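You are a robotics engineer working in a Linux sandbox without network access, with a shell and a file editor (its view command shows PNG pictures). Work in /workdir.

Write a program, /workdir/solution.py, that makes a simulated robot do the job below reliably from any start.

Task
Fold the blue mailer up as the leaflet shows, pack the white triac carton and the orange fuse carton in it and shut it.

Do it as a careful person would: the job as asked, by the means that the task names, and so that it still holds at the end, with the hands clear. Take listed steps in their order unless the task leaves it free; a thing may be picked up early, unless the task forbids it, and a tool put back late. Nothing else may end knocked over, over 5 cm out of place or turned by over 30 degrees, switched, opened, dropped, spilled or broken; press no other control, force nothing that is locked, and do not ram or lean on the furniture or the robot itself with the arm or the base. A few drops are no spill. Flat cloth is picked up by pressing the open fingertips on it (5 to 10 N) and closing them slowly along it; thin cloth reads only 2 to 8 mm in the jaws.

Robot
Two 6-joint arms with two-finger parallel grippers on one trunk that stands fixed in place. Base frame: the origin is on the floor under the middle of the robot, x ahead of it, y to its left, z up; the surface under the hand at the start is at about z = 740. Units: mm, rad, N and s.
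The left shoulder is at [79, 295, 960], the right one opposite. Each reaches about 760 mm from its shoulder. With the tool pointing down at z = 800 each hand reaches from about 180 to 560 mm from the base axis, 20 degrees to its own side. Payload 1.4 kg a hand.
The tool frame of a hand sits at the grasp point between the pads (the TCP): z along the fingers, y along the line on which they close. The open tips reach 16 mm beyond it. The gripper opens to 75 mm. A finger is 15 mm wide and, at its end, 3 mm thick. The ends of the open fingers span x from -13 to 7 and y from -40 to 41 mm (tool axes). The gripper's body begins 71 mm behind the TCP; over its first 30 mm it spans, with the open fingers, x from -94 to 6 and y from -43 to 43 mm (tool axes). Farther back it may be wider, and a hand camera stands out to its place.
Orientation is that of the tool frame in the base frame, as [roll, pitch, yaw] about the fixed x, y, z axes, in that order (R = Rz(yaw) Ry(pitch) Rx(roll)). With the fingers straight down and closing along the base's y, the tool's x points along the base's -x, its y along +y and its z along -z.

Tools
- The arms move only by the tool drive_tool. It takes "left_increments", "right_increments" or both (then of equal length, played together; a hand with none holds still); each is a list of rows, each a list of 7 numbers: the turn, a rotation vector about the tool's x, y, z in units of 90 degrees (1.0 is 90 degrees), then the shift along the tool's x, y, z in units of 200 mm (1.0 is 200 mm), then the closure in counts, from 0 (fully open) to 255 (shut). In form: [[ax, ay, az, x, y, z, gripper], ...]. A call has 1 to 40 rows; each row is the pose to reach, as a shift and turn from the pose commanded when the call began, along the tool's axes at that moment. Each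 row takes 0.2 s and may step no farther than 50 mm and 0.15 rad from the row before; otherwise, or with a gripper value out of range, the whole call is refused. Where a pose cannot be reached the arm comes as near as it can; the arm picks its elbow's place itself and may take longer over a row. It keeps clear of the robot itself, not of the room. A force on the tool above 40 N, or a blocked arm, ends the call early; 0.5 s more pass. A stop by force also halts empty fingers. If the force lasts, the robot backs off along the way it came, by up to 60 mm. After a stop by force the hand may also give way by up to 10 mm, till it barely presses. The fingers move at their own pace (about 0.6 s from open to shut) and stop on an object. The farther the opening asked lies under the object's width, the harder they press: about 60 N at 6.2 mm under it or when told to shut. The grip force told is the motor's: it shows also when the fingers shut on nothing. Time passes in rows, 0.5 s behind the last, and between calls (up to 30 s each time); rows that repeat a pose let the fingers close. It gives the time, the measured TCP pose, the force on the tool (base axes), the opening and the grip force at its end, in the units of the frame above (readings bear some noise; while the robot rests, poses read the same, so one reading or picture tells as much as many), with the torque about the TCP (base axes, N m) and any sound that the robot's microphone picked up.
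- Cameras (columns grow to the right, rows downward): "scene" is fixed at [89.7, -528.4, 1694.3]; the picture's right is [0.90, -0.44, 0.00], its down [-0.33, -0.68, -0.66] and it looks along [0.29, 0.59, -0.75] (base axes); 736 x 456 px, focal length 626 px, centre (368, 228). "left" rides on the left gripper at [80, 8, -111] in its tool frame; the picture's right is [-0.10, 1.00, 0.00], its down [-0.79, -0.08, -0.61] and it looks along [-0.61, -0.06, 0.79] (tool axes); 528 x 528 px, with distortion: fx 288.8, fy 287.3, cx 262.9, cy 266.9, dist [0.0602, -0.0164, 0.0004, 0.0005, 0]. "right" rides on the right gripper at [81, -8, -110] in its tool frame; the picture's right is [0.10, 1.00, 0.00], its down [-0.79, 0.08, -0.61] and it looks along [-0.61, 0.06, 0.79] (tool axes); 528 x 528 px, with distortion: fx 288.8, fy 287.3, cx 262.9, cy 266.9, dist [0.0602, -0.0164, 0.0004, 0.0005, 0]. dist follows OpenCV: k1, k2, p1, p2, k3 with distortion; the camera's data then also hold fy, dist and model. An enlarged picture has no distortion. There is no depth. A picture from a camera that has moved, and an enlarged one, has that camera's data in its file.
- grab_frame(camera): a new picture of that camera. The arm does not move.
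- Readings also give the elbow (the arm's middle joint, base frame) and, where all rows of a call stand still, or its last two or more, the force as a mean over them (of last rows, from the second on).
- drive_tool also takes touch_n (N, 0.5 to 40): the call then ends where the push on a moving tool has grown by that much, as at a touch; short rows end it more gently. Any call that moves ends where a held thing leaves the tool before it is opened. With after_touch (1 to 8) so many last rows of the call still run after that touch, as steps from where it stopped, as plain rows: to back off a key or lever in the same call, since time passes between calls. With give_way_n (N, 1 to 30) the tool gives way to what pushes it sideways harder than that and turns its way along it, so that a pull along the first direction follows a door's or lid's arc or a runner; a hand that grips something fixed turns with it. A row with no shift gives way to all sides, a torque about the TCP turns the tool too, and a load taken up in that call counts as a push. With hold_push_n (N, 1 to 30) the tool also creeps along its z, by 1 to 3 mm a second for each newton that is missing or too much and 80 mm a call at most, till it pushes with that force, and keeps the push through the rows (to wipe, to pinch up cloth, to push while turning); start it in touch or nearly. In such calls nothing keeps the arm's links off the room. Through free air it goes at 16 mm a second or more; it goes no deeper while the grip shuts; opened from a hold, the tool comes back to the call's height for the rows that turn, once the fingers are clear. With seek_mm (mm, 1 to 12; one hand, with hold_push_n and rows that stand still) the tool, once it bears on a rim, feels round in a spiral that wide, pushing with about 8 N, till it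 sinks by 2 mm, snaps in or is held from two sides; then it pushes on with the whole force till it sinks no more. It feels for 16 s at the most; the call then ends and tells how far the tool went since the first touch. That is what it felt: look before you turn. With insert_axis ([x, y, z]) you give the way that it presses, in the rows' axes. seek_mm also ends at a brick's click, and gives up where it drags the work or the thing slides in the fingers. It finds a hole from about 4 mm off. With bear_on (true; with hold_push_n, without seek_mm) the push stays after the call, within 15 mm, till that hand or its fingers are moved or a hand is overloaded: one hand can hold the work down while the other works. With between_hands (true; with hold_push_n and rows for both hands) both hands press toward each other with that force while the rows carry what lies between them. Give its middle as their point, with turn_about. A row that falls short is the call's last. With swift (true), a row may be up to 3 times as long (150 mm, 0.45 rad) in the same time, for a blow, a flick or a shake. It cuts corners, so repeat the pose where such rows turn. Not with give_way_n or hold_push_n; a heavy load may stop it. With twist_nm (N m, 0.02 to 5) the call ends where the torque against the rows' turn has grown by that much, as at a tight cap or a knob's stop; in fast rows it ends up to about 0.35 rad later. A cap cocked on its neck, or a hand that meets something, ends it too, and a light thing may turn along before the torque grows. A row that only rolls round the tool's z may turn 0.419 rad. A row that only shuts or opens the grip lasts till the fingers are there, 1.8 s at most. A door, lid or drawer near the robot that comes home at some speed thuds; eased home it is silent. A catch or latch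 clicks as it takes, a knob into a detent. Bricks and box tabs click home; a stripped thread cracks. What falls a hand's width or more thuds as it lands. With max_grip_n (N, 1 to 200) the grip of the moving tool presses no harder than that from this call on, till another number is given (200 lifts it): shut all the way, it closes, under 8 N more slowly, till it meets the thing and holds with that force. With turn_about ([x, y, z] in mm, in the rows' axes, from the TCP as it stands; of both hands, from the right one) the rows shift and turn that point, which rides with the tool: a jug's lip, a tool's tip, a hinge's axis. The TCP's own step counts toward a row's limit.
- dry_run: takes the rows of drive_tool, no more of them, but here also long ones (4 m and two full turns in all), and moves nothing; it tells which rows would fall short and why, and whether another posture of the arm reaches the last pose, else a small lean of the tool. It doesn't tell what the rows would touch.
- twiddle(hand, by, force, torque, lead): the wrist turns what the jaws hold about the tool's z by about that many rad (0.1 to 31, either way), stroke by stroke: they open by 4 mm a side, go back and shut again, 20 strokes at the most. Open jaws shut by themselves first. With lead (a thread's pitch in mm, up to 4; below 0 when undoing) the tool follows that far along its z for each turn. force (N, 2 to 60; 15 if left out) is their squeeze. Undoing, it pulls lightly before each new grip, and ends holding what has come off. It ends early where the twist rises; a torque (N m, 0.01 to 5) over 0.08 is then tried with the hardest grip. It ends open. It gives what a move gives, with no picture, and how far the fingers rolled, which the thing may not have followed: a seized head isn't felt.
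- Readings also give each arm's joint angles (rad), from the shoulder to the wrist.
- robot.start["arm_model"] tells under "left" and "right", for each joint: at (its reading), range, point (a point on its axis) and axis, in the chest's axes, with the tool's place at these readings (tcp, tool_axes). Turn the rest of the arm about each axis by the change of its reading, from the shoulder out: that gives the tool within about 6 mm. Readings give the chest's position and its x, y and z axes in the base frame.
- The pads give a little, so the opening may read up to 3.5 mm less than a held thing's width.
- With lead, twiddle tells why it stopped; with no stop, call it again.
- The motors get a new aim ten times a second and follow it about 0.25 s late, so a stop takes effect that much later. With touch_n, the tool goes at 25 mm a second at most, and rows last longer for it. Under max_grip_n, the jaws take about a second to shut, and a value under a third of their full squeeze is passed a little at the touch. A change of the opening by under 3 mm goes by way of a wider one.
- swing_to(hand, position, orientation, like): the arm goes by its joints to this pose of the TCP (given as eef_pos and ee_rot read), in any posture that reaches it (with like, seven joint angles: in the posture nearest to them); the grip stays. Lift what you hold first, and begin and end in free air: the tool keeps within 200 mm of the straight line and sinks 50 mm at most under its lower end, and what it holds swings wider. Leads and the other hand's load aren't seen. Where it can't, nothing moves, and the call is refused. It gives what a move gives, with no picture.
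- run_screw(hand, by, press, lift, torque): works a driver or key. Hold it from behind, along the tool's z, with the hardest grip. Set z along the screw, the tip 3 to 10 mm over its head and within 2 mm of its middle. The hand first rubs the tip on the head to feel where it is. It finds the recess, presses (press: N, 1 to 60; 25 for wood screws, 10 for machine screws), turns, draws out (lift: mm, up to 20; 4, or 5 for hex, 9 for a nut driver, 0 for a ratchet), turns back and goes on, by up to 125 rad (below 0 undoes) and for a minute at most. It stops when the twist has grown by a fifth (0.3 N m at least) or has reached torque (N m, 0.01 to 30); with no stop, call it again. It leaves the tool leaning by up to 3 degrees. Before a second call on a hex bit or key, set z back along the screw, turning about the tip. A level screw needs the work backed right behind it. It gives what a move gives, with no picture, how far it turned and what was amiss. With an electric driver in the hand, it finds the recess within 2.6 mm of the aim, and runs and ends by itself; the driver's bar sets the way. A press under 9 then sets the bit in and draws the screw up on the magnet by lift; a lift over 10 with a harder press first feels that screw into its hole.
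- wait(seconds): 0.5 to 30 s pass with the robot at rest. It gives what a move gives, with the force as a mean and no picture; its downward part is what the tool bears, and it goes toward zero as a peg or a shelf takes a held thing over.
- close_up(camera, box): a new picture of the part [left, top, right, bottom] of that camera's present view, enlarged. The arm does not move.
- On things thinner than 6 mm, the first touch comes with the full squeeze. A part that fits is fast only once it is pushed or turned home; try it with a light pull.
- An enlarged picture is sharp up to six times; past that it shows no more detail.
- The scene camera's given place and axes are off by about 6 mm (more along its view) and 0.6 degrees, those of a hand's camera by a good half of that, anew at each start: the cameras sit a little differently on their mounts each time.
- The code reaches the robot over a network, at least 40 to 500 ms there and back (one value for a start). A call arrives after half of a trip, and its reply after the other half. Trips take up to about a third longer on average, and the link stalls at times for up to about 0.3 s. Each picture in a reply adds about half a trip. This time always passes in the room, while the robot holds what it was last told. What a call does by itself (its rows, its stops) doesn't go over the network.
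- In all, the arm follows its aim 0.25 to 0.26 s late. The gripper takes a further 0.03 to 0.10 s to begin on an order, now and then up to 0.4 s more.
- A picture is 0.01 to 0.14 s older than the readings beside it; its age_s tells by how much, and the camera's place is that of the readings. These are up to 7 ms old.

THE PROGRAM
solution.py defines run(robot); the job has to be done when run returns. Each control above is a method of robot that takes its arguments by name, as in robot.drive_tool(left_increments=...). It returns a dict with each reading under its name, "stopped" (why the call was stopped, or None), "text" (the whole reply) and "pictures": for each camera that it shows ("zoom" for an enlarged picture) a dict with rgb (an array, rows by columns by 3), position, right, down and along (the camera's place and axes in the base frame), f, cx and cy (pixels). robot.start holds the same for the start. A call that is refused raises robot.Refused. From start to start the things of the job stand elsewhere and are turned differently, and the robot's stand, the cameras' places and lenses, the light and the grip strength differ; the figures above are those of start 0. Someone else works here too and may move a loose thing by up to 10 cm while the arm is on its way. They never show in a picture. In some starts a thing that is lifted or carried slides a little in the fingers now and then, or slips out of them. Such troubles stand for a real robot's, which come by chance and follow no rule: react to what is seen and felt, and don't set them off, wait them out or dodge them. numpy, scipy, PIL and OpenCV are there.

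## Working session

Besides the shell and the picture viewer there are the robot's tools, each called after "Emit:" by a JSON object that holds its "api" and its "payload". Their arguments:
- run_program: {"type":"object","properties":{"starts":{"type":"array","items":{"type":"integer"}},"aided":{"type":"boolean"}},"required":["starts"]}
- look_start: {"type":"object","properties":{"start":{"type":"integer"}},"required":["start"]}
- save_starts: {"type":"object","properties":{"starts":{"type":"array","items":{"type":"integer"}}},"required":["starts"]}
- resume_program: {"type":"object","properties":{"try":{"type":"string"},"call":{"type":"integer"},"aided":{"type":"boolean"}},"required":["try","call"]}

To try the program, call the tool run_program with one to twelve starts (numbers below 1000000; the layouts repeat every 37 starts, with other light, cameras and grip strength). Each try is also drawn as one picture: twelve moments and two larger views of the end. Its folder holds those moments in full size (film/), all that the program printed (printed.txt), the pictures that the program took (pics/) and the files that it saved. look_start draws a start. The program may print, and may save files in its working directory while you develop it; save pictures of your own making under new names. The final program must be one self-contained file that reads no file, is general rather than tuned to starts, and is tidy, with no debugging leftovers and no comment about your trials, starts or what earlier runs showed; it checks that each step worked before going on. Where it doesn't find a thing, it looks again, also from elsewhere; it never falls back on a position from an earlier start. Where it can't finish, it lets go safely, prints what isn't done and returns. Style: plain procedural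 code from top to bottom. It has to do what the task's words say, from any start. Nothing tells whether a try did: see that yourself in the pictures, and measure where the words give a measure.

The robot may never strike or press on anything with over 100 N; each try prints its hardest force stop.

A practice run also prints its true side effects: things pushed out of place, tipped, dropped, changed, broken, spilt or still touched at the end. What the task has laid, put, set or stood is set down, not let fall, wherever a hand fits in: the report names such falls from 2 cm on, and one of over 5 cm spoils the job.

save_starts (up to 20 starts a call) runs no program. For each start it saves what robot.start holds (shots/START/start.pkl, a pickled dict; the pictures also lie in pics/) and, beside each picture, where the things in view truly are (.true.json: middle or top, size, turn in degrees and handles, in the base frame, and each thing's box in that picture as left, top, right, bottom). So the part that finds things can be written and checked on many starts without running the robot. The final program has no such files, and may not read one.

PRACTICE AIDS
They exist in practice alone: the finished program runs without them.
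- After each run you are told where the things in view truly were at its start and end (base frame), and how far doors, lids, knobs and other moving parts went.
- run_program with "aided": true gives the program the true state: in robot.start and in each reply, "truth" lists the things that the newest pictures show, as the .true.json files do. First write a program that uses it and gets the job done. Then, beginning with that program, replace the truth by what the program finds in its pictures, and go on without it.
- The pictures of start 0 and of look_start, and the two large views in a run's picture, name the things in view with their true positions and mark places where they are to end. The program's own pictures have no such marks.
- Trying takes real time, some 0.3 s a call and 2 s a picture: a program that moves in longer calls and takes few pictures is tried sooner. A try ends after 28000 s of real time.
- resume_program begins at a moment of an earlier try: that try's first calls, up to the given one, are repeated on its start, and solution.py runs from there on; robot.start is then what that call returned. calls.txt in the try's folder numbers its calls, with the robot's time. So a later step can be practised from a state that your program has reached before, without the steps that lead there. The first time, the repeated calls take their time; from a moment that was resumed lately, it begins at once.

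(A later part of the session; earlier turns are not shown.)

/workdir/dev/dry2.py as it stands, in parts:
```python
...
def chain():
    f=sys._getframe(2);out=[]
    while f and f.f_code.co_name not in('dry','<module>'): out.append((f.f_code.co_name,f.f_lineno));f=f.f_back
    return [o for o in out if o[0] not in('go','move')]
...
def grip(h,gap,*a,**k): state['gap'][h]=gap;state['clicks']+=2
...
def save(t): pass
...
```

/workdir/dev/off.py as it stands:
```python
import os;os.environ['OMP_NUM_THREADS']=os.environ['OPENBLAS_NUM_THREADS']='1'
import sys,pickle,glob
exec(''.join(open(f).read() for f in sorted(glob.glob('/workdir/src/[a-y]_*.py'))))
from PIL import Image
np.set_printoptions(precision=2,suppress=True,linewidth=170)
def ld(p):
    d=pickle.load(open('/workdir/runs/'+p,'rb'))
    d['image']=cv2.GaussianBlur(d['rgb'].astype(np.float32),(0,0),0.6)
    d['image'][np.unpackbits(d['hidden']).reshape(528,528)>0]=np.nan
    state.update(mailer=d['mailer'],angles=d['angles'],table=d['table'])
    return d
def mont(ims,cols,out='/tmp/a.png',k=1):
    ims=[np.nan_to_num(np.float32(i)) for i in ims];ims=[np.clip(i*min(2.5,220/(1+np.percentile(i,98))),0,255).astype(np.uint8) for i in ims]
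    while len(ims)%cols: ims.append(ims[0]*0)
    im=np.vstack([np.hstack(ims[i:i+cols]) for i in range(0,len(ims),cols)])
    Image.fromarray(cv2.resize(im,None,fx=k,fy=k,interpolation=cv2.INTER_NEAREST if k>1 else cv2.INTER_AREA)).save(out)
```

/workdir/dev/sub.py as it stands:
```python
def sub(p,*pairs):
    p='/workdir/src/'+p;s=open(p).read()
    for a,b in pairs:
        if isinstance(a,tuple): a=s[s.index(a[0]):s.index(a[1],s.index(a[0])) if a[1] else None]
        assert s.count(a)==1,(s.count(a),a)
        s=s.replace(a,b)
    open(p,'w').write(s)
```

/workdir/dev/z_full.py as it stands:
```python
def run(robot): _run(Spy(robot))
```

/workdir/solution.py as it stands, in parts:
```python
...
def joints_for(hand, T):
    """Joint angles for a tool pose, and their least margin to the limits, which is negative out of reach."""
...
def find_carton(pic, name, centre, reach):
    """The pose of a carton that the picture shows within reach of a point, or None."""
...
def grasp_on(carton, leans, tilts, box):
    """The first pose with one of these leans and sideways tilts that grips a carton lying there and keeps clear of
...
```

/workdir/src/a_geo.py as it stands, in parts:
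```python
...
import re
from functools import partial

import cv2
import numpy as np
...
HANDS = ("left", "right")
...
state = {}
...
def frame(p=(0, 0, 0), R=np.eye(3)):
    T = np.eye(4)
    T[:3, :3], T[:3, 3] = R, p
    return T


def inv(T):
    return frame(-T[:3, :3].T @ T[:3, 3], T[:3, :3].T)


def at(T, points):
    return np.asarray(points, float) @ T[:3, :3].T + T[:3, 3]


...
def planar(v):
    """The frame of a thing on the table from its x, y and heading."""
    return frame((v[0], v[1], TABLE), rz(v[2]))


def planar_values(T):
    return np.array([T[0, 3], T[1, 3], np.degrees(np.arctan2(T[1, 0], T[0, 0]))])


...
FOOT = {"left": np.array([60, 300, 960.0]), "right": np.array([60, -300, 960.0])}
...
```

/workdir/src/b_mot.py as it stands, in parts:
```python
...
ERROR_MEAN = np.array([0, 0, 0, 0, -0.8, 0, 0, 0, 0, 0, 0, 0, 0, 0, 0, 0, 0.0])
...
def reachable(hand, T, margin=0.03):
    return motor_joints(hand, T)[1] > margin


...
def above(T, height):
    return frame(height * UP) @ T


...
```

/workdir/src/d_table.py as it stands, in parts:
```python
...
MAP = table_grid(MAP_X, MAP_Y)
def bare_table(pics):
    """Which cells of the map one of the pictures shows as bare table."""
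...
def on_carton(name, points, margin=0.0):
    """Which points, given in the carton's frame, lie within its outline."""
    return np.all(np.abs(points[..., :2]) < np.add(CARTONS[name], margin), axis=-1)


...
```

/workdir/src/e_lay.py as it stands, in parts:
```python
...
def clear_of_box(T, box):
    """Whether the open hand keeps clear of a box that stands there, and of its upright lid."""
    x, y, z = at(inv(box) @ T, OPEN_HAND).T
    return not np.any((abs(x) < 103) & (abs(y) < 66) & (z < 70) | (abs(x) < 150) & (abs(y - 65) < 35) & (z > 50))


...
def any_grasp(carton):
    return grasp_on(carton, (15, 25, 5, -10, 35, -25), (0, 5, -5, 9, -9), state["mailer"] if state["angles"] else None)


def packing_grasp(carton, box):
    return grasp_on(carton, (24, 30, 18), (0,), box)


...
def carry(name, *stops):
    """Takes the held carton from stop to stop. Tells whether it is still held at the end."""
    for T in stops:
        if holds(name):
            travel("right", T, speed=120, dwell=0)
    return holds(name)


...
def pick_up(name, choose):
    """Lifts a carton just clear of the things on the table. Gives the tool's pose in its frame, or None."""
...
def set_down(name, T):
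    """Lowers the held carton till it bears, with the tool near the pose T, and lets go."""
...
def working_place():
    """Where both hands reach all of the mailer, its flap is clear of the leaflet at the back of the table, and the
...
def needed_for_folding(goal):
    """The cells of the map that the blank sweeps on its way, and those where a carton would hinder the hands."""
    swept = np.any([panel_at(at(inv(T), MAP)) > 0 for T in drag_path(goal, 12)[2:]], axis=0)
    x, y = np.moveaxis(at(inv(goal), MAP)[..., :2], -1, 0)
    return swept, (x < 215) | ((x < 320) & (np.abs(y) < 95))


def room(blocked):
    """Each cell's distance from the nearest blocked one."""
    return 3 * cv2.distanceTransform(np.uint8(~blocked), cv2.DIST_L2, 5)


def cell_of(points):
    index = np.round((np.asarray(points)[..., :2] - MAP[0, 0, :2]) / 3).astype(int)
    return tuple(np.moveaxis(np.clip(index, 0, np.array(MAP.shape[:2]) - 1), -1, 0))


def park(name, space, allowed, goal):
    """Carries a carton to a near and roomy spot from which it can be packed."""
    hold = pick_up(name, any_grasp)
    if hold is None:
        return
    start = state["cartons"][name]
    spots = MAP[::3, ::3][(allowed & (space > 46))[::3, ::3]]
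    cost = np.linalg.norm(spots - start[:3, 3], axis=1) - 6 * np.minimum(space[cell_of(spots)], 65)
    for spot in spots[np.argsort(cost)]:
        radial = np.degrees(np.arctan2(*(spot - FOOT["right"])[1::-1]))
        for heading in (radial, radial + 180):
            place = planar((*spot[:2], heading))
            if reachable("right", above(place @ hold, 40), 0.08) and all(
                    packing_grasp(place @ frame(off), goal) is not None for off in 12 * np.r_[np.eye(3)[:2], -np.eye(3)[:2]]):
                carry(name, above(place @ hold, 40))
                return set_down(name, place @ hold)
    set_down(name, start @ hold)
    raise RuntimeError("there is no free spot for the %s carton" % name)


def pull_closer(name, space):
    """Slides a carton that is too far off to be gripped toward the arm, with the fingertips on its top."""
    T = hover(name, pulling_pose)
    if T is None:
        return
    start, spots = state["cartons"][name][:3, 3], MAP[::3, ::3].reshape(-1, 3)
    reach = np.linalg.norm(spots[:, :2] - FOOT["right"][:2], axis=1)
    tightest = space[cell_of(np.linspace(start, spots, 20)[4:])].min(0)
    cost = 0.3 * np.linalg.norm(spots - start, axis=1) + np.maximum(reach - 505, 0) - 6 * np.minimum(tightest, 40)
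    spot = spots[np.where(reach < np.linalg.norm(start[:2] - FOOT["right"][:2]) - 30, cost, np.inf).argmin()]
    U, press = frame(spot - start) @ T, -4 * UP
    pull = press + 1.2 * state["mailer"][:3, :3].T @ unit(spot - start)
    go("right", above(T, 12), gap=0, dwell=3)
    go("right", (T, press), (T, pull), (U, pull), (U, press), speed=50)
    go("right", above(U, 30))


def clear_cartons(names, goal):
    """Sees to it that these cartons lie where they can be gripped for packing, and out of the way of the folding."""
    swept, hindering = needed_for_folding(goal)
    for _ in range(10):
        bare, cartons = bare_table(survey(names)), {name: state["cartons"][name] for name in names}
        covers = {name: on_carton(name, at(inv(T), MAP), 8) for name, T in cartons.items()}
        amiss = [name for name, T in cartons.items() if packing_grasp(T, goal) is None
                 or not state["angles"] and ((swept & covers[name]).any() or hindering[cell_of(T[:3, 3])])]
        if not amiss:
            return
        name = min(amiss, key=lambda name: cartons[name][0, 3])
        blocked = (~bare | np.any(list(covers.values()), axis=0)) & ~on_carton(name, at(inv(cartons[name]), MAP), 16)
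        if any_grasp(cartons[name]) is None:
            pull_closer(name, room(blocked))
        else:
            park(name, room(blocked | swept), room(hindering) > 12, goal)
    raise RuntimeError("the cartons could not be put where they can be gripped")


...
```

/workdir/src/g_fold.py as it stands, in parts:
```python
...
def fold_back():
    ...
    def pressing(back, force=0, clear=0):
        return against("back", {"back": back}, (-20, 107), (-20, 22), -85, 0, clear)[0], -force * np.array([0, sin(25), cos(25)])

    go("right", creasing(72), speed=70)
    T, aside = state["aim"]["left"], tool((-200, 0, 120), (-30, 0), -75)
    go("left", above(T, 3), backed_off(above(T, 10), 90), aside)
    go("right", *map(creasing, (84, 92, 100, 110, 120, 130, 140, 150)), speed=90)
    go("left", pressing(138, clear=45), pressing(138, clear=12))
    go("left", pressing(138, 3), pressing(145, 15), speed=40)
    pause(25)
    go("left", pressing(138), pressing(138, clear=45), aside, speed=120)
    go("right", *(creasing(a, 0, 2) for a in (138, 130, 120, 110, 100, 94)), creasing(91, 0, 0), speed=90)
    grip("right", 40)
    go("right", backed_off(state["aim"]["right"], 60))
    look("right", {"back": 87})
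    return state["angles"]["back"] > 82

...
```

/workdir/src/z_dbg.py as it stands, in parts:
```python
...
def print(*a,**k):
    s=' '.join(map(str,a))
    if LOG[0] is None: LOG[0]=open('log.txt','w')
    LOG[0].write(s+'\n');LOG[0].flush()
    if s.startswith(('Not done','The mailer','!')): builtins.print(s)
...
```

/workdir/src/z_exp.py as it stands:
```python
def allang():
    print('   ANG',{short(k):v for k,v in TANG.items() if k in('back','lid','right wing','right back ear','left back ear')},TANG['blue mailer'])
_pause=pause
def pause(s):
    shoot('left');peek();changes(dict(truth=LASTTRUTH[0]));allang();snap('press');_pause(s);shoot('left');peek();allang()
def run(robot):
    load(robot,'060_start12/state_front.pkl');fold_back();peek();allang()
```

View /workdir/runs/060_start14/film.png

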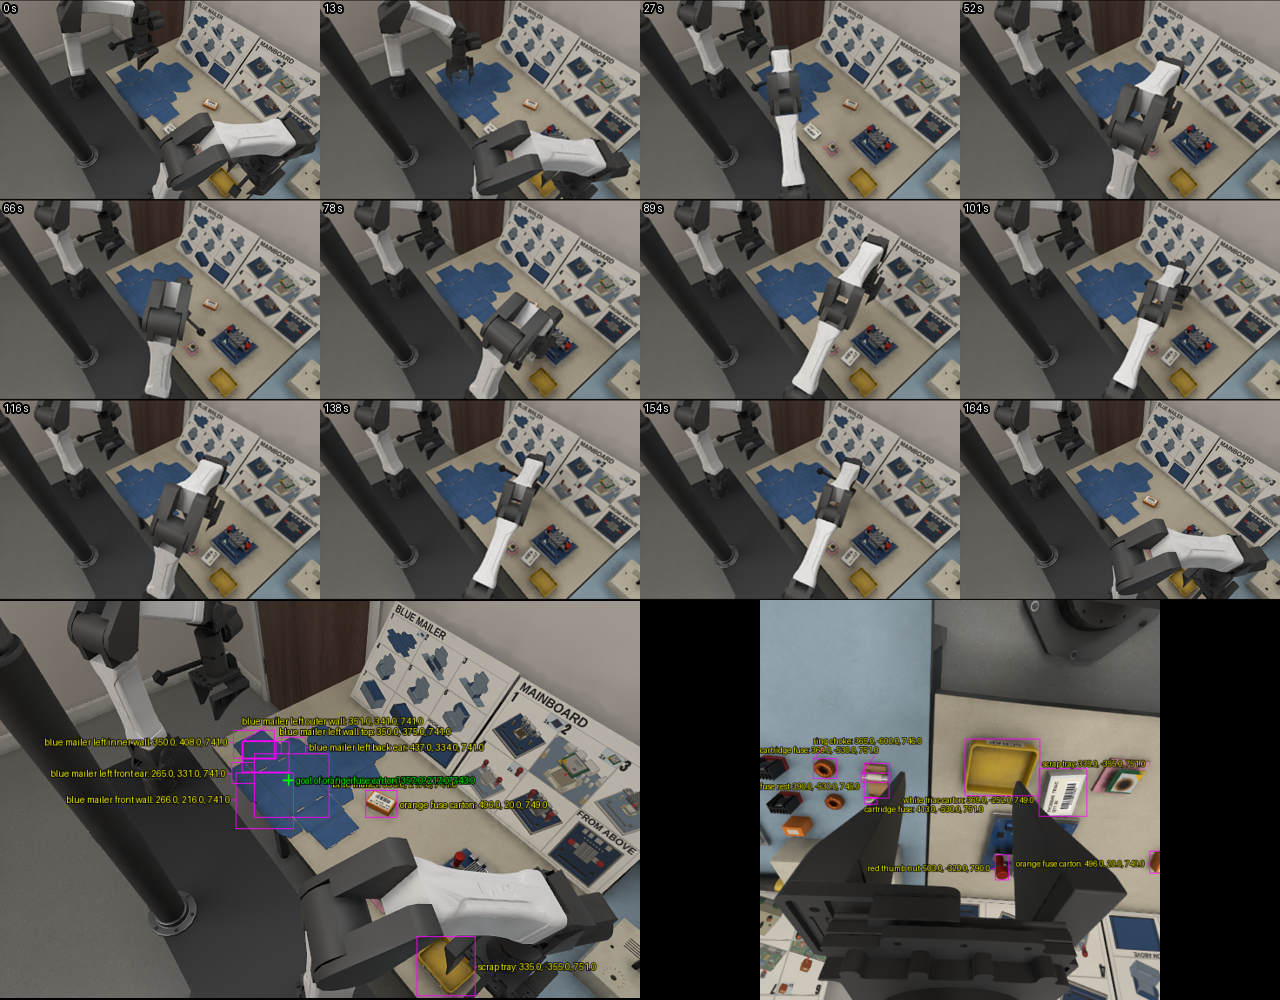

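```bash
cd /workdir; ls runs/060_start14/*.pkl | tr '\n' ' '; cat > dev/t13.py <<'E'
exec(open('/workdir/dev/off.py').read())
import glob
fs=sorted(glob.glob('/workdir/runs/060_start14/shot*.pkl'))
pics=[ld(f[14:]) for f in fs if 63<int(f[-7:-4])<73]
print([p['where'] for p in pics],state['table'],planar_values(state['mailer']))
state['error']={h:ERROR_MEAN.copy() for h in HANDS};state['angles']={}
goal=working_place();print(planar_values(goal))
swept,hind=needed_for_folding(goal)
bare=bare_table(pics)
cartons={'white':planar((369,-252,-171)),'orange':planar((498,21,111))}
covers={n:on_carton(n,at(inv(T),MAP),8) for n,T in cartons.items()}
blocked=(~bare|np.any(list(covers.values()),axis=0))&~on_carton('orange',at(inv(cartons['orange']),MAP),16)
space=room(blocked|swept);allowed=room(hind)>12
im=np.zeros((*bare.shape,3),np.uint8);im[bare]=(120,120,120);im[swept]=(0,0,200);im[hind&~swept&bare]=(80,80,140)
im[allowed&(space>46)]=(0,200,0)
g=any_grasp(cartons['orange']);hold=inv(cartons['orange'])@g
for spot in MAP[::3,::3][(allowed&(space>38))[::3,::3]]:
    radial=np.degrees(np.arctan2(*(spot-FOOT['right'])[1::-1]))
    r=[(reachable('right',above(planar((*spot[:2],h))@hold,40),.08),packing_grasp(planar((*spot[:2],h)),goal) is not None,all(packing_grasp(planar((*spot[:2],h))@frame(off),goal) is not None for off in 12*np.r_[np.eye(3)[:2],-np.eye(3)[:2]])) for h in(radial,radial+180)]
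    c=cell_of(spot)
    im[c]=(255,255,0) if any(all(x) for x in r) else (255,0,0) if not any(x[0] for x in r) else (255,0,255) if not any(x[1] for x in r) else (0,255,255)
Image.fromarray(cv2.resize(im[::-1,::-1],None,fx=4,fy=4,interpolation=cv2.INTER_NEAREST)).save('/tmp/a.png')
E
python3 dev/t13.py
```

```text
runs/060_start14/shot003.pkl runs/060_start14/shot005.pkl runs/060_start14/shot007.pkl runs/060_start14/shot009.pkl runs/060_start14/shot011.pkl runs/060_start14/shot014.pkl runs/060_start14/shot016.pkl runs/060_start14/shot018.pkl runs/060_start14/shot020.pkl runs/060_start14/shot022.pkl runs/060_start14/shot026.pkl runs/060_start14/shot029.pkl runs/060_start14/shot031.pkl runs/060_start14/shot033.pkl runs/060_start14/shot035.pkl runs/060_start14/shot037.pkl runs/060_start14/shot039.pkl runs/060_start14/shot050.pkl runs/060_start14/shot052.pkl runs/060_start14/shot054.pkl runs/060_start14/shot056.pkl runs/060_start14/shot058.pkl runs/060_start14/shot066.pkl runs/060_start14/shot068.pkl runs/060_start14/shot070.pkl runs/060_start14/shot072.pkl runs/060_start14/shot074.pkl runs/060_start14/shot077.pkl ['survey:890', 'survey:890', 'survey:890', 'survey:890'] (np.int64(246), np.int64(480)) [355.53 212.   -89.85]
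[390. 121. -88.]
```

View /tmp/a.png

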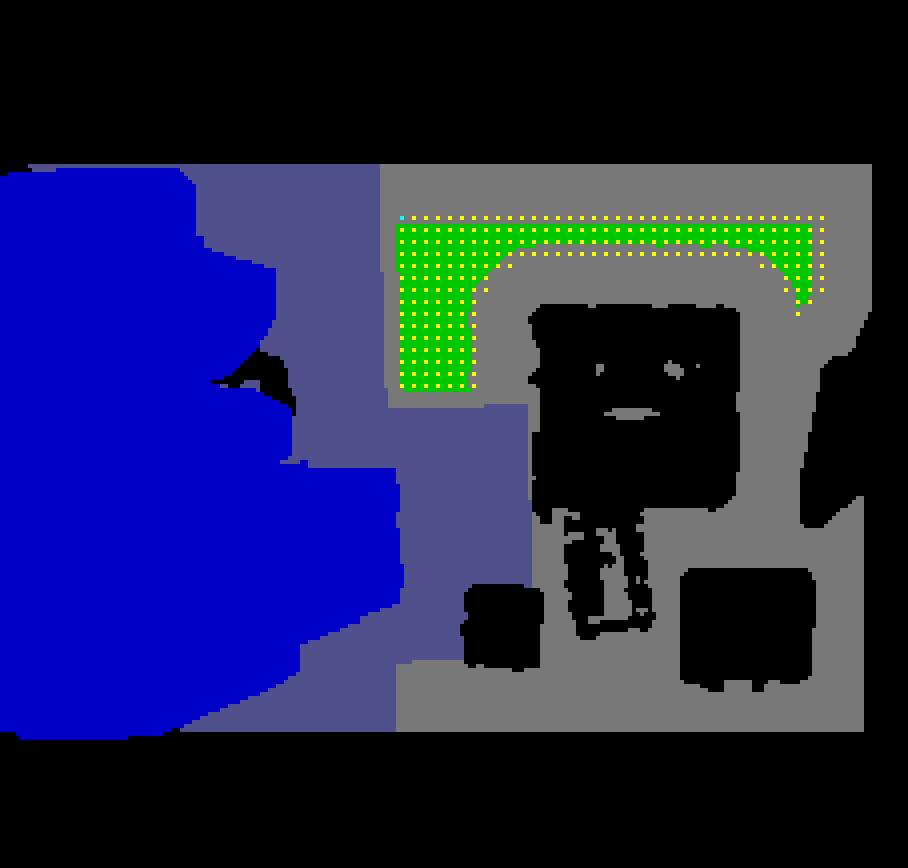

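```bash
cd /workdir; diff <(sed -n '/^def park/,/^def beside_ear/p' runs/060_start14/solution.py) <(sed -n '/^def park/,/^def beside_ear/p' solution.py); cat runs/060_start14/calls.txt | sed -n 60,86p | cut -c1-150; cat >> dev/t13.py <<'E'
p=ld('060_start14/shot077.pkl');state['angles']={}
c=find_carton(p,'orange',(498,21),120);print(planar_values(c))
import itertools
for tilt in (0,5,-5,9,-9):
  for lean in (15,25,5,-10):
    g=grasp_on(c,(lean,),(tilt,),None)
    if g is None: continue
    hold=inv(c)@g
    n=0
    for spot in MAP[::3,::3][(allowed&(space>46))[::3,::3]]:
        radial=np.degrees(np.arctan2(*(spot-FOOT['right'])[1::-1]))
        n+=any(reachable('right',above(planar((*spot[:2],h))@hold,40),.08) for h in(radial,radial+180))
    print(tilt,lean,np.degrees(joints_for('right',g)[0]),n)
E
python3 dev/t13.py
```

```text
60 101.9 s drive_tool
61 107.2 s drive_tool
62 108.6 s drive_tool
63 110.5 s drive_tool
64 111.5 s drive_tool
65 115.6 s drive_tool
66 115.8 s grab_frame
67 118.8 s drive_tool
68 119.0 s grab_frame
69 121.6 s drive_tool
70 121.7 s grab_frame
71 124.5 s drive_tool
72 124.6 s grab_frame
73 129.4 s drive_tool
74 129.6 s grab_frame
75 130.8 s drive_tool
76 138.0 s drive_tool
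77 138.1 s grab_frame
78 140.6 s drive_tool
79 141.8 s drive_tool
80 145.3 s drive_tool
81 146.7 s drive_tool
82 148.9 s drive_tool
83 150.4 s drive_tool
84 151.8 s drive_tool
85 152.9 s drive_tool
86 154.4 s drive_tool
['survey:890', 'survey:890', 'survey:890', 'survey:890'] (np.int64(246), np.int64(480)) [355.53 212.   -89.85]
[390. 121. -88.]
[499.27  15.79 109.09]
0 -10 [ 28.43  74.31 -51.48 -24.47   9.87 -99.48] 0
5 5 [  33.85   69.37  -44.72  -28.22   -6.11 -104.79] 16
5 -10 [ 28.71  66.15 -34.95 -37.81   9.03 -99.7 ] 0
-5 15 [ 35.15  67.71 -41.76 -34.96  13.03  73.57] 54
-5 25 [ 31.65  64.68 -34.86 -40.43  23.29  76.36] 158
9 15 [  37.73   67.96  -42.17  -29.41  -17.07 -109.28] 54
9 5 [  34.22   63.5   -32.69  -38.21   -7.17 -105.06] 15
9 -10 [ 28.93  61.58 -25.38 -46.77   8.32 -99.82] 0
-9 15 [ 35.56  62.23 -30.41 -44.7   11.85  73.38] 54
-9 25 [ 31.97  59.93 -24.94 -49.55  22.36  76.23] 158
-9 5 [ 39.    66.78 -39.07 -37.87   1.66  70.34] 15
```

```bash
cd /workdir; python3 - <<'E'
exec(open('dev/sub.py').read())
sub('g_fold.py',('pressing(145, 15)','pressing(145, 12)'))
sub('a_geo.py',('from functools import partial\n','from functools import partial\nfrom itertools import chain\n'))
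sub('e_lay.py',(('def park(name','def pull_closer'),
'''def free_places(start, space, allowed=True):
    """Places for a carton, lengthwise to the arm: the near and roomy ones first."""
    spots = MAP[::3, ::3][(allowed & (space > 46))[::3, ::3]]
    cost = np.linalg.norm(spots - start[:3, 3], axis=1) - 6 * np.minimum(space[cell_of(spots)], 65)
    for spot in spots[np.argsort(cost)]:
        radial = np.degrees(np.arctan2(*(spot - FOOT["right"])[1::-1]))
        yield from (planar((*spot[:2], radial + end)) for end in (0, 180))


def park(name, blocked, goal):
    """Carries a carton to a spot from which it can be packed; if this grip reaches none, to one for a better grip."""
    hold = pick_up(name, any_grasp)
    if hold is None:
        return

    def can_set_down(place):
        return reachable("right", above(place @ hold, 40), 0.08) and (not state["angles"] or clear_of_box(place @ hold, goal))

    def can_pack(place):
        return all(packing_grasp(place @ frame(off), goal) is not None for off in 12 * np.r_[np.eye(3)[:2], -np.eye(3)[:2]])

    start, (swept, hindering) = state["cartons"][name], needed_for_folding(goal)
    best = filter(can_pack, filter(can_set_down, free_places(start, room(blocked | swept), room(hindering) > 12)))
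    place = next(chain(best, filter(can_set_down, free_places(start, room(blocked)))), start)
    carry(name, above(place @ hold, 40))
    set_down(name, place @ hold)


'''),
('park(name, room(blocked | swept), room(hindering) > 12, goal)','park(name, blocked, goal)'))
E
cp dev/z_full.py src/z_exp.py; ./build.sh; cat last.sh
```

```text
#!/bin/bash
# montage of the newest run's snaps
cd /workdir; d=${3:-$(ls -dt runs/*/ | head -1)}; date +%H:%M; echo $d; python3 mont.py /tmp/m1.png ${1:-4} ${2:-0.6} $d/s[0-9]*.png
```

Emit:
{"api": "run_program", "payload": {"starts": [4,5,7,8,11,12,13,14,15,16,17,18], "aided": true}}

```text
start 4: the program ran to its end; ended at 984 s after 482 calls; force stops 0; side effects: none; picture: runs/065_start4/film.png
truly, at the start (base frame, mm): blue mailer middle [475.0, 79.0, 741.0], turned -51.0 degrees; white triac carton middle [632.0, -191.0, 749.0], turned 2.0 degrees; blue mailer inside top [478.0, 82.0, 743.0], turned -51.0 degrees; orange fuse carton middle [458.0, -148.0, 749.0], turned 18.0 degrees; blue mailer left front ear middle [336.0, 115.0, 741.0], turned to -0.0 degrees (shut 90.0, open 0.0); blue mailer front wall middle [407.0, 25.0, 741.0], turned to 0.0 degrees (shut 90.0, open 0.0); scrap tray middle [435.0, -505.0, 751.0], turned -90.0 degrees; blue mailer left outer wall middle [397.0, 176.0, 741.0], turned to -0.0 degrees (shut 90.0, open 0.0); blue mailer left wall top middle [376.0, 203.0, 741.0], turned to 0.0 degrees (shut 90.0, open 0.0); blue mailer left inner wall middle [355.0, 229.0, 741.0], turned to 0.0 degrees (shut 90.0, open 0.0); cartridge fuse middle [469.0, -680.0, 751.0], turned -90.0 degrees; blue mailer left back ear middle [469.0, 223.0, 741.0], turned to 0.0 degrees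 (shut 90.0, open 0.0); fuse rest middle [490.0, -680.0, 745.0], turned -90.0 degrees; blue mailer right front ear middle [480.0, -64.0, 741.0], turned to -0.0 degrees (shut 90.0, open 0.0); scorched processor middle [435.0, -325.0, 757.0], turned -90.0 degrees; cartridge fuse middle [513.0, -680.0, 751.0], turned -90.0 degrees
truly, at the end (base frame, mm): scorched processor middle [435.0, -325.0, 757.0], turned -90.0 degrees; scrap tray middle [435.0, -505.0, 751.0], turned -90.0 degrees; chip stand middle [435.0, -325.0, 747.0], turned -90.0 degrees; blue mailer left front ear middle [363.0, 210.0, 771.0], turned to 89.5 degrees (shut 90.0, open 0.0); blue mailer left wall top middle [396.0, 209.0, 803.0], turned to 80.7 degrees (shut 90.0, open 0.0); blue mailer left outer wall middle [396.0, 213.0, 772.0], turned to 89.6 degrees (shut 90.0, open 0.0); blue mailer left inner wall middle [396.0, 206.0, 774.0], turned to 98.6 degrees (shut 90.0, open 0.0); blue mailer left lid wing middle [396.0, 200.0, 778.0], turned to 93.5 degrees (shut 90.0, open 0.0); blue mailer front wall middle [336.0, 121.0, 772.0], turned to 88.1 degrees (shut 90.0, open 0.0); blue mailer tuck flap middle [340.0, 121.0, 771.0], turned to 88.5 degrees (shut 90.0, open 0.0); blue mailer lid middle [394.0, 119.0, 800.0], turned to 91.1 degrees (shut 90.0, open 0.0); red thumb nut middle [603.0, -370.0, 790.0], turned -90.0 degrees; red thumb nut middle [603.0, -470.0, 790.0], turned -90.0 degrees; finned cooler middle [603.0, -420.0, 780.0], turned -90.0 degrees; cartridge fuse middle [469.0, -680.0, 751.0], turned -90.0 degrees; processor middle [603.0, -420.0, 764.0], turned -90.0 degrees
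truly, parts that move: blue mailer left front ear turns from 90 (shut) to 0 (open) degrees: -0 at the start, -27.1 to 155.1 on the way, 89.5 at the end; blue mailer front wall turns from 90 (shut) to 0 (open) degrees: 0 at the start, -1.5 to 146.1 on the way, 88.1 at the end; blue mailer left outer wall turns from 90 (shut) to 0 (open) degrees: -0 at the start, -0.1 to 90.4 on the way, 89.6 at the end; blue mailer left wall top turns from 90 (shut) to 0 (open) degrees: 0 at the start, 0 to 98.6 on the way, 80.7 at the end; blue mailer left inner wall turns from 90 (shut) to 0 (open) degrees: 0 at the start, 0 to 110.4 on the way, 98.6 at the end; blue mailer left back ear turns from 90 (shut) to 0 (open) degrees: 0 at the start, -27.9 to 146.1 on the way, 89.5 at the end; blue mailer right front ear turns from 90 (shut) to 0 (open) degrees: -0 at the start, -18.5 to 154.4 on the way, 89.5 at the end; blue mailer back wall turns from 90 (shut) to 0 (open) degrees: -0 at the start, -0 to 148.2 on the way, 91.2 at the end
The mailer is folded, packed and shut.

start 5: the program ran to its end; ended at 945 s after 480 calls; force stops 0; side effects: none; picture: runs/065_start5/film.png
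truly, at the start (base frame, mm): blue mailer middle [368.0, 197.0, 741.0], turned -80.0 degrees; white triac carton middle [314.0, -40.0, 749.0], turned 117.0 degrees; blue mailer inside top [372.0, 198.0, 743.0], turned -80.0 degrees; orange fuse carton middle [589.0, 28.0, 749.0], turned -171.0 degrees; scrap tray middle [335.0, -355.0, 751.0], turned -90.0 degrees; cartridge fuse middle [369.0, -530.0, 751.0], turned -90.0 degrees; blue mailer left outer wall middle [348.0, 320.0, 741.0], turned to -0.0 degrees (shut 90.0, open 0.0); blue mailer front wall middle [283.0, 183.0, 741.0], turned to 0.0 degrees (shut 90.0, open 0.0); fuse rest middle [390.0, -530.0, 745.0], turned -90.0 degrees; blue mailer left front ear middle [265.0, 296.0, 741.0], turned to -0.0 degrees (shut 90.0, open 0.0); red thumb nut middle [503.0, -320.0, 790.0], turned -90.0 degrees; cartridge fuse middle [413.0, -530.0, 751.0], turned -90.0 degrees; blue mailer back wall middle [454.0, 212.0, 741.0], turned to -0.0 degrees (shut 90.0, open 0.0); blue mailer left wall top middle [342.0, 353.0, 741.0], turned to 0.0 degrees (shut 90.0, open 0.0); blue mailer left back ear middle [433.0, 325.0, 741.0], turned to 0.0 degrees (shut 90.0, open 0.0); blue mailer left inner wall middle [336.0, 386.0, 741.0], turned to 0.0 degrees (shut 90.0, open 0.0)
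truly, at the end (base frame, mm): scrap tray middle [335.0, -355.0, 751.0], turned -90.0 degrees; cartridge fuse middle [369.0, -530.0, 751.0], turned -90.0 degrees; fuse rest middle [390.0, -530.0, 745.0], turned -90.0 degrees; cartridge fuse middle [413.0, -530.0, 751.0], turned -90.0 degrees; ring choke middle [365.0, -600.0, 746.0], turned -90.0 degrees; blue mailer left wall top middle [389.0, 202.0, 803.0], turned to 82.0 degrees (shut 90.0, open 0.0); blue mailer left front ear middle [356.0, 201.0, 772.0], turned to 89.5 degrees (shut 90.0, open 0.0); blue mailer left outer wall middle [389.0, 205.0, 772.0], turned to 89.6 degrees (shut 90.0, open 0.0); blue mailer left inner wall middle [389.0, 198.0, 773.0], turned to 97.2 degrees (shut 90.0, open 0.0); blue mailer left lid wing middle [390.0, 193.0, 778.0], turned to 91.5 degrees (shut 90.0, open 0.0); red thumb nut middle [503.0, -320.0, 790.0], turned -90.0 degrees; ring choke middle [425.0, -600.0, 746.0], turned -90.0 degrees; scorched processor middle [335.0, -175.0, 757.0], turned -90.0 degrees; triac module middle [365.0, -665.0, 757.0], turned -90.0 degrees; chip stand middle [335.0, -175.0, 747.0], turned -90.0 degrees; finned cooler middle [503.0, -270.0, 780.0], turned -90.0 degrees
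truly, parts that move: blue mailer left outer wall turns from 90 (shut) to 0 (open) degrees: -0 at the start, -0.4 to 90.4 on the way, 89.6 at the end; blue mailer front wall turns from 90 (shut) to 0 (open) degrees: 0 at the start, 0 to 146 on the way, 87.3 at the end; blue mailer left front ear turns from 90 (shut) to 0 (open) degrees: -0 at the start, -26.8 to 153.7 on the way, 89.5 at the end; blue mailer back wall turns from 90 (shut) to 0 (open) degrees: -0 at the start, -0 to 147.8 on the way, 91.3 at the end; blue mailer left wall top turns from 90 (shut) to 0 (open) degrees: 0 at the start, 0 to 98.4 on the way, 82 at the end; blue mailer left back ear turns from 90 (shut) to 0 (open) degrees: 0 at the start, -27.8 to 156.6 on the way, 89.5 at the end; blue mailer left inner wall turns from 90 (shut) to 0 (open) degrees: 0 at the start, 0 to 109.3 on the way, 97.2 at the end; blue mailer right outer wall turns from 90 (shut) to 0 (open) degrees: -0 at the start, -0 to 90.4 on the way, 89.6 at the end
The mailer is folded, packed and shut.

start 7: the program ran to its end; ended at 1115 s after 480 calls; force stops 0; side effects: none; picture: runs/065_start7/film.png
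truly, at the start (base frame, mm): blue mailer middle [334.0, 206.0, 741.0], turned -95.0 degrees; white triac carton middle [323.0, -107.0, 749.0], turned -31.0 degrees; blue mailer inside top [338.0, 206.0, 743.0], turned -95.0 degrees; orange fuse carton middle [479.0, -70.0, 749.0], turned 49.0 degrees; scrap tray middle [335.0, -405.0, 751.0], turned -90.0 degrees; red thumb nut middle [503.0, -370.0, 790.0], turned -90.0 degrees; blue mailer front wall middle [248.0, 214.0, 741.0], turned to -0.0 degrees (shut 90.0, open 0.0); blue mailer back wall middle [421.0, 198.0, 741.0], turned to -0.0 degrees (shut 90.0, open 0.0); blue mailer left outer wall middle [345.0, 330.0, 741.0], turned to -0.0 degrees (shut 90.0, open 0.0); cartridge fuse middle [369.0, -580.0, 751.0], turned -90.0 degrees; cartridge fuse middle [413.0, -580.0, 751.0], turned -90.0 degrees; fuse rest middle [390.0, -580.0, 745.0], turned -90.0 degrees; finned cooler middle [503.0, -320.0, 780.0], turned -90.0 degrees; blue mailer right outer wall middle [323.0, 83.0, 741.0], turned to -0.0 degrees (shut 90.0, open 0.0); blue mailer left front ear middle [259.0, 328.0, 741.0], turned to -0.0 degrees (shut 90.0, open 0.0); blue mailer left back ear middle [430.0, 313.0, 741.0], turned to 0.0 degrees (shut 90.0, open 0.0)
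truly, at the end (base frame, mm): blue mailer middle [397.0, 129.0, 741.0], turned -86.0 degrees; white triac carton middle [401.0, 164.0, 752.0], turned -177.0 degrees; blue mailer inside top [401.0, 130.0, 743.0], turned -86.0 degrees; orange fuse carton middle [401.0, 93.0, 752.0], turned 4.0 degrees; scrap tray middle [335.0, -405.0, 751.0], turned -90.0 degrees; cartridge fuse middle [369.0, -580.0, 751.0], turned -90.0 degrees; scorched processor middle [335.0, -225.0, 757.0], turned -90.0 degrees; fuse rest middle [390.0, -580.0, 745.0], turned -90.0 degrees; blue mailer left wall top middle [392.0, 219.0, 803.0], turned to 80.1 degrees (shut 90.0, open 0.0); blue mailer left lid wing middle [389.0, 210.0, 816.0], turned to 91.7 degrees (shut 90.0, open 0.0); red thumb nut middle [503.0, -370.0, 790.0], turned -90.0 degrees; chip stand middle [335.0, -225.0, 747.0], turned -90.0 degrees; blue mailer left front ear middle [359.0, 217.0, 772.0], turned to 89.5 degrees (shut 90.0, open 0.0); cartridge fuse middle [413.0, -580.0, 751.0], turned -90.0 degrees; blue mailer left outer wall middle [391.0, 223.0, 772.0], turned to 89.6 degrees (shut 90.0, open 0.0); blue mailer left inner wall middle [392.0, 216.0, 774.0], turned to 99.1 degrees (shut 90.0, open 0.0)
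truly, parts that move: blue mailer front wall turns from 90 (shut) to 0 (open) degrees: -0 at the start, -0 to 145.4 on the way, 87.3 at the end; blue mailer back wall turns from 90 (shut) to 0 (open) degrees: -0 at the start, -0 to 148.1 on the way, 91.3 at the end; blue mailer left outer wall turns from 90 (shut) to 0 (open) degrees: -0 at the start, -0.1 to 90.4 on the way, 89.6 at the end; blue mailer right outer wall turns from 90 (shut) to 0 (open) degrees: -0 at the start, -0 to 90.4 on the way, 89.6 at the end; blue mailer left front ear turns from 90 (shut) to 0 (open) degrees: -0 at the start, -25 to 156 on the way, 89.5 at the end; blue mailer left back ear turns from 90 (shut) to 0 (open) degrees: 0 at the start, -27.8 to 154 on the way, 89.5 at the end; blue mailer left wall top turns from 90 (shut) to 0 (open) degrees: 0 at the start, 0 to 98.8 on the way, 80.1 at the end; blue mailer right front ear turns from 90 (shut) to 0 (open) degrees: -0 at the start, -17.8 to 149.5 on the way, 89.5 at the end
Not done: shut the lid (the lid does not stay shut).

start 8: the program ran to its end; ended at 1039 s after 458 calls; force stops 0; side effects: none; picture: runs/065_start8/film.png
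truly, at the start (base frame, mm): blue mailer middle [296.0, 40.0, 741.0], turned -97.0 degrees; white triac carton middle [394.0, -252.0, 749.0], turned -95.0 degrees; blue mailer inside top [300.0, 40.0, 743.0], turned -97.0 degrees; orange fuse carton middle [291.0, -244.0, 749.0], turned 77.0 degrees; blue mailer right inner wall middle [273.0, -150.0, 741.0], turned to 0.0 degrees (shut 90.0, open 0.0); blue mailer right wall top middle [277.0, -117.0, 741.0], turned to 0.0 degrees (shut 90.0, open 0.0); blue mailer right outer wall middle [281.0, -83.0, 741.0], turned to -0.0 degrees (shut 90.0, open 0.0); blue mailer right back ear middle [367.0, -84.0, 741.0], turned to 0.0 degrees (shut 90.0, open 0.0); scorched processor middle [285.0, -325.0, 757.0], turned -90.0 degrees; blue mailer right front ear middle [197.0, -63.0, 741.0], turned to -0.0 degrees (shut 90.0, open 0.0); chip stand middle [285.0, -325.0, 747.0], turned -90.0 degrees; blue mailer left inner wall middle [320.0, 230.0, 741.0], turned to 0.0 degrees (shut 90.0, open 0.0); blue mailer right lid wing middle [455.0, -85.0, 741.0], turned to 0.0 degrees (shut 90.0, open 0.0); red thumb nut middle [453.0, -370.0, 790.0], turned -90.0 degrees; blue mailer left wall top middle [316.0, 197.0, 741.0], turned to 0.0 degrees (shut 90.0, open 0.0); blue mailer back wall middle [383.0, 29.0, 741.0], turned to -0.0 degrees (shut 90.0, open 0.0)
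truly, at the end (base frame, mm): blue mailer middle [373.0, 125.0, 741.0], turned -89.0 degrees; white triac carton middle [375.0, 159.0, 752.0], turned -179.0 degrees; blue mailer inside top [377.0, 125.0, 743.0], turned -89.0 degrees; orange fuse carton middle [378.0, 86.0, 752.0], turned 0.0 degrees; scorched processor middle [285.0, -325.0, 757.0], turned -90.0 degrees; scrap tray middle [285.0, -505.0, 751.0], turned -90.0 degrees; chip stand middle [285.0, -325.0, 747.0], turned -90.0 degrees; red thumb nut middle [453.0, -470.0, 790.0], turned -90.0 degrees; red thumb nut middle [453.0, -370.0, 790.0], turned -90.0 degrees; finned cooler middle [453.0, -420.0, 780.0], turned -90.0 degrees; processor middle [453.0, -420.0, 764.0], turned -90.0 degrees; mainboard middle [445.0, -420.0, 760.0], turned -90.0 degrees; blue mailer left wall top middle [371.0, 215.0, 803.0], turned to 81.2 degrees (shut 90.0, open 0.0); blue mailer left lid wing middle [368.0, 205.0, 816.0], turned to 94.1 degrees (shut 90.0, open 0.0); blue mailer left front ear middle [339.0, 215.0, 771.0], turned to 89.5 degrees (shut 90.0, open 0.0); blue mailer left outer wall middle [371.0, 219.0, 772.0], turned to 89.6 degrees (shut 90.0, open 0.0)
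truly, parts that move: blue mailer right inner wall turns from 90 (shut) to 0 (open) degrees: 0 at the start, -0.1 to 109.8 on the way, 97.5 at the end; blue mailer right wall top turns from 90 (shut) to 0 (open) degrees: 0 at the start, -0.1 to 98.8 on the way, 81.8 at the end; blue mailer right outer wall turns from 90 (shut) to 0 (open) degrees: -0 at the start, -0 to 90.4 on the way, 89.6 at the end; blue mailer right back ear turns from 90 (shut) to 0 (open) degrees: 0 at the start, -27.9 to 150.9 on the way, 89.5 at the end; blue mailer right front ear turns from 90 (shut) to 0 (open) degrees: -0 at the start, -17.6 to 152.6 on the way, 89.5 at the end; blue mailer left inner wall turns from 90 (shut) to 0 (open) degrees: 0 at the start, 0 to 110.4 on the way, 98.1 at the end; blue mailer right lid wing turns from 90 (shut) to 0 (open) degrees: 0 at the start, -11 to 163.3 on the way, 92.6 at the end; blue mailer left wall top turns from 90 (shut) to 0 (open) degrees: 0 at the start, 0 to 98.9 on the way, 81.2 at the end
Not done: shut the lid (the lid does not stay shut).

start 11: the program ran to its end; ended at 990 s after 521 calls; force stops 0; side effects: none; picture: runs/065_start11/film.png
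truly, at the start (base frame, mm): blue mailer middle [490.0, 36.0, 741.0], turned -123.0 degrees; white triac carton middle [525.0, -308.0, 749.0], turned 157.0 degrees; blue mailer inside top [494.0, 34.0, 743.0], turned -123.0 degrees; orange fuse carton middle [621.0, -211.0, 749.0], turned -34.0 degrees; scrap tray middle [435.0, -555.0, 751.0], turned -90.0 degrees; scorched processor middle [435.0, -375.0, 757.0], turned -90.0 degrees; chip stand middle [435.0, -375.0, 747.0], turned -90.0 degrees; blue mailer left front ear middle [480.0, 179.0, 741.0], turned to -0.0 degrees (shut 90.0, open 0.0); cartridge fuse middle [469.0, -730.0, 751.0], turned -90.0 degrees; blue mailer left inner wall middle [593.0, 197.0, 741.0], turned to 0.0 degrees (shut 90.0, open 0.0); red thumb nut middle [603.0, -520.0, 790.0], turned -90.0 degrees; fuse rest middle [490.0, -730.0, 745.0], turned -90.0 degrees; blue mailer left wall top middle [575.0, 169.0, 741.0], turned to 0.0 degrees (shut 90.0, open 0.0); red thumb nut middle [603.0, -420.0, 790.0], turned -90.0 degrees; finned cooler middle [603.0, -470.0, 780.0], turned -90.0 degrees; cartridge fuse middle [513.0, -730.0, 751.0], turned -90.0 degrees
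truly, at the end (base frame, mm): blue mailer middle [411.0, 108.0, 741.0], turned -94.0 degrees; white triac carton middle [414.0, 140.0, 752.0], turned 176.0 degrees; blue mailer inside top [415.0, 108.0, 743.0], turned -94.0 degrees; orange fuse carton middle [411.0, 71.0, 752.0], turned -5.0 degrees; scorched processor middle [435.0, -375.0, 757.0], turned -90.0 degrees; chip stand middle [435.0, -375.0, 747.0], turned -90.0 degrees; scrap tray middle [435.0, -555.0, 751.0], turned -90.0 degrees; blue mailer left front ear middle [385.0, 200.0, 772.0], turned to 89.5 degrees (shut 90.0, open 0.0); blue mailer left wall top middle [417.0, 198.0, 803.0], turned to 79.6 degrees (shut 90.0, open 0.0); blue mailer left lid wing middle [421.0, 187.0, 818.0], turned to 95.8 degrees (shut 90.0, open 0.0); blue mailer left outer wall middle [418.0, 202.0, 772.0], turned to 89.6 degrees (shut 90.0, open 0.0); blue mailer left inner wall middle [417.0, 194.0, 774.0], turned to 99.6 degrees (shut 90.0, open 0.0); blue mailer tuck flap middle [360.0, 112.0, 875.0], turned to 21.0 degrees (shut 90.0, open 0.0); blue mailer front wall middle [354.0, 112.0, 772.0], turned to 87.8 degrees (shut 90.0, open 0.0); blue mailer lid middle [429.0, 107.0, 835.0], turned to 58.5 degrees (shut 90.0, open 0.0); red thumb nut middle [603.0, -420.0, 790.0], turned -90.0 degrees
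truly, parts that move: blue mailer left front ear turns from 90 (shut) to 0 (open) degrees: -0 at the start, -24.1 to 154.4 on the way, 89.5 at the end; blue mailer left inner wall turns from 90 (shut) to 0 (open) degrees: 0 at the start, 0 to 110.3 on the way, 99.6 at the end; blue mailer left wall top turns from 90 (shut) to 0 (open) degrees: 0 at the start, 0 to 94.6 on the way, 79.6 at the end; blue mailer right inner wall turns from 90 (shut) to 0 (open) degrees: 0 at the start, 0 to 110.2 on the way, 99.6 at the end; blue mailer right wall top turns from 90 (shut) to 0 (open) degrees: 0 at the start, 0 to 93.8 on the way, 79.6 at the end; blue mailer front wall turns from 90 (shut) to 0 (open) degrees: 0 at the start, -1.1 to 145 on the way, 87.8 at the end; blue mailer left outer wall turns from 90 (shut) to 0 (open) degrees: -0 at the start, -0 to 90.4 on the way, 89.6 at the end; blue mailer right front ear turns from 90 (shut) to 0 (open) degrees: -0 at the start, -15.6 to 150.3 on the way, 89.5 at the end
Not done: shut the lid (the lid does not stay shut).

start 12: the program ran to its end; ended at 963 s after 525 calls; force stops 0; side effects: none; picture: runs/065_start12/film.png
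truly, at the start (base frame, mm): blue mailer middle [373.0, 213.0, 741.0], turned -107.0 degrees; white triac carton middle [450.0, -176.0, 749.0], turned -105.0 degrees; blue mailer inside top [377.0, 212.0, 743.0], turned -107.0 degrees; orange fuse carton middle [554.0, -33.0, 749.0], turned -46.0 degrees; scrap tray middle [335.0, -405.0, 751.0], turned -90.0 degrees; cartridge fuse middle [369.0, -580.0, 751.0], turned -90.0 degrees; red thumb nut middle [503.0, -370.0, 790.0], turned -90.0 degrees; blue mailer front wall middle [290.0, 239.0, 741.0], turned to 0.0 degrees (shut 90.0, open 0.0); fuse rest middle [390.0, -580.0, 745.0], turned -90.0 degrees; scorched processor middle [335.0, -225.0, 757.0], turned -90.0 degrees; cartridge fuse middle [413.0, -580.0, 751.0], turned -90.0 degrees; chip stand middle [335.0, -225.0, 747.0], turned -90.0 degrees; finned cooler middle [503.0, -320.0, 780.0], turned -90.0 degrees; blue mailer right front ear middle [257.0, 130.0, 741.0], turned to -0.0 degrees (shut 90.0, open 0.0); blue mailer left front ear middle [326.0, 349.0, 741.0], turned to -0.0 degrees (shut 90.0, open 0.0); blue mailer right outer wall middle [336.0, 95.0, 741.0], turned to -0.0 degrees (shut 90.0, open 0.0)
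truly, at the end (base frame, mm): white triac carton middle [361.0, 160.0, 752.0], turned -179.0 degrees; scrap tray middle [335.0, -405.0, 751.0], turned -90.0 degrees; blue mailer left wall top middle [354.0, 218.0, 803.0], turned to 80.3 degrees (shut 90.0, open 0.0); scorched processor middle [335.0, -225.0, 757.0], turned -90.0 degrees; cartridge fuse middle [369.0, -580.0, 751.0], turned -90.0 degrees; blue mailer left front ear middle [321.0, 217.0, 772.0], turned to 89.5 degrees (shut 90.0, open 0.0); chip stand middle [335.0, -225.0, 747.0], turned -90.0 degrees; blue mailer left outer wall middle [354.0, 221.0, 772.0], turned to 89.6 degrees (shut 90.0, open 0.0); blue mailer left inner wall middle [354.0, 214.0, 774.0], turned to 99.0 degrees (shut 90.0, open 0.0); blue mailer left lid wing middle [354.0, 210.0, 779.0], turned to 90.1 degrees (shut 90.0, open 0.0); fuse rest middle [390.0, -580.0, 745.0], turned -90.0 degrees; red thumb nut middle [503.0, -370.0, 790.0], turned -90.0 degrees; cartridge fuse middle [413.0, -580.0, 751.0], turned -90.0 degrees; finned cooler middle [503.0, -320.0, 780.0], turned -90.0 degrees; processor middle [503.0, -320.0, 764.0], turned -90.0 degrees; mainboard middle [495.0, -320.0, 760.0], turned -90.0 degrees
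truly, parts that move: blue mailer front wall turns from 90 (shut) to 0 (open) degrees: 0 at the start, -0.1 to 147 on the way, 87 at the end; blue mailer right front ear turns from 90 (shut) to 0 (open) degrees: -0 at the start, -25.1 to 153.3 on the way, 89.5 at the end; blue mailer left front ear turns from 90 (shut) to 0 (open) degrees: -0 at the start, -27.9 to 152.7 on the way, 89.5 at the end; blue mailer right outer wall turns from 90 (shut) to 0 (open) degrees: -0 at the start, -0 to 90.4 on the way, 89.6 at the end; blue mailer right back ear turns from 90 (shut) to 0 (open) degrees: 0 at the start, -27.4 to 151.7 on the way, 89.5 at the end; blue mailer back wall turns from 90 (shut) to 0 (open) degrees: -0 at the start, -0 to 147.5 on the way, 91.3 at the end; blue mailer right wall top turns from 90 (shut) to 0 (open) degrees: 0 at the start, -0.1 to 98.9 on the way, 80.8 at the end; blue mailer right lid wing turns from 90 (shut) to 0 (open) degrees: 0 at the start, -11.1 to 165.6 on the way, 93.5 at the end
The mailer is folded, packed and shut.

start 13: the program ran to its end; ended at 999 s after 519 calls; force stops 1, the hardest at 40 N; side effects: none; picture: runs/065_start13/film.png
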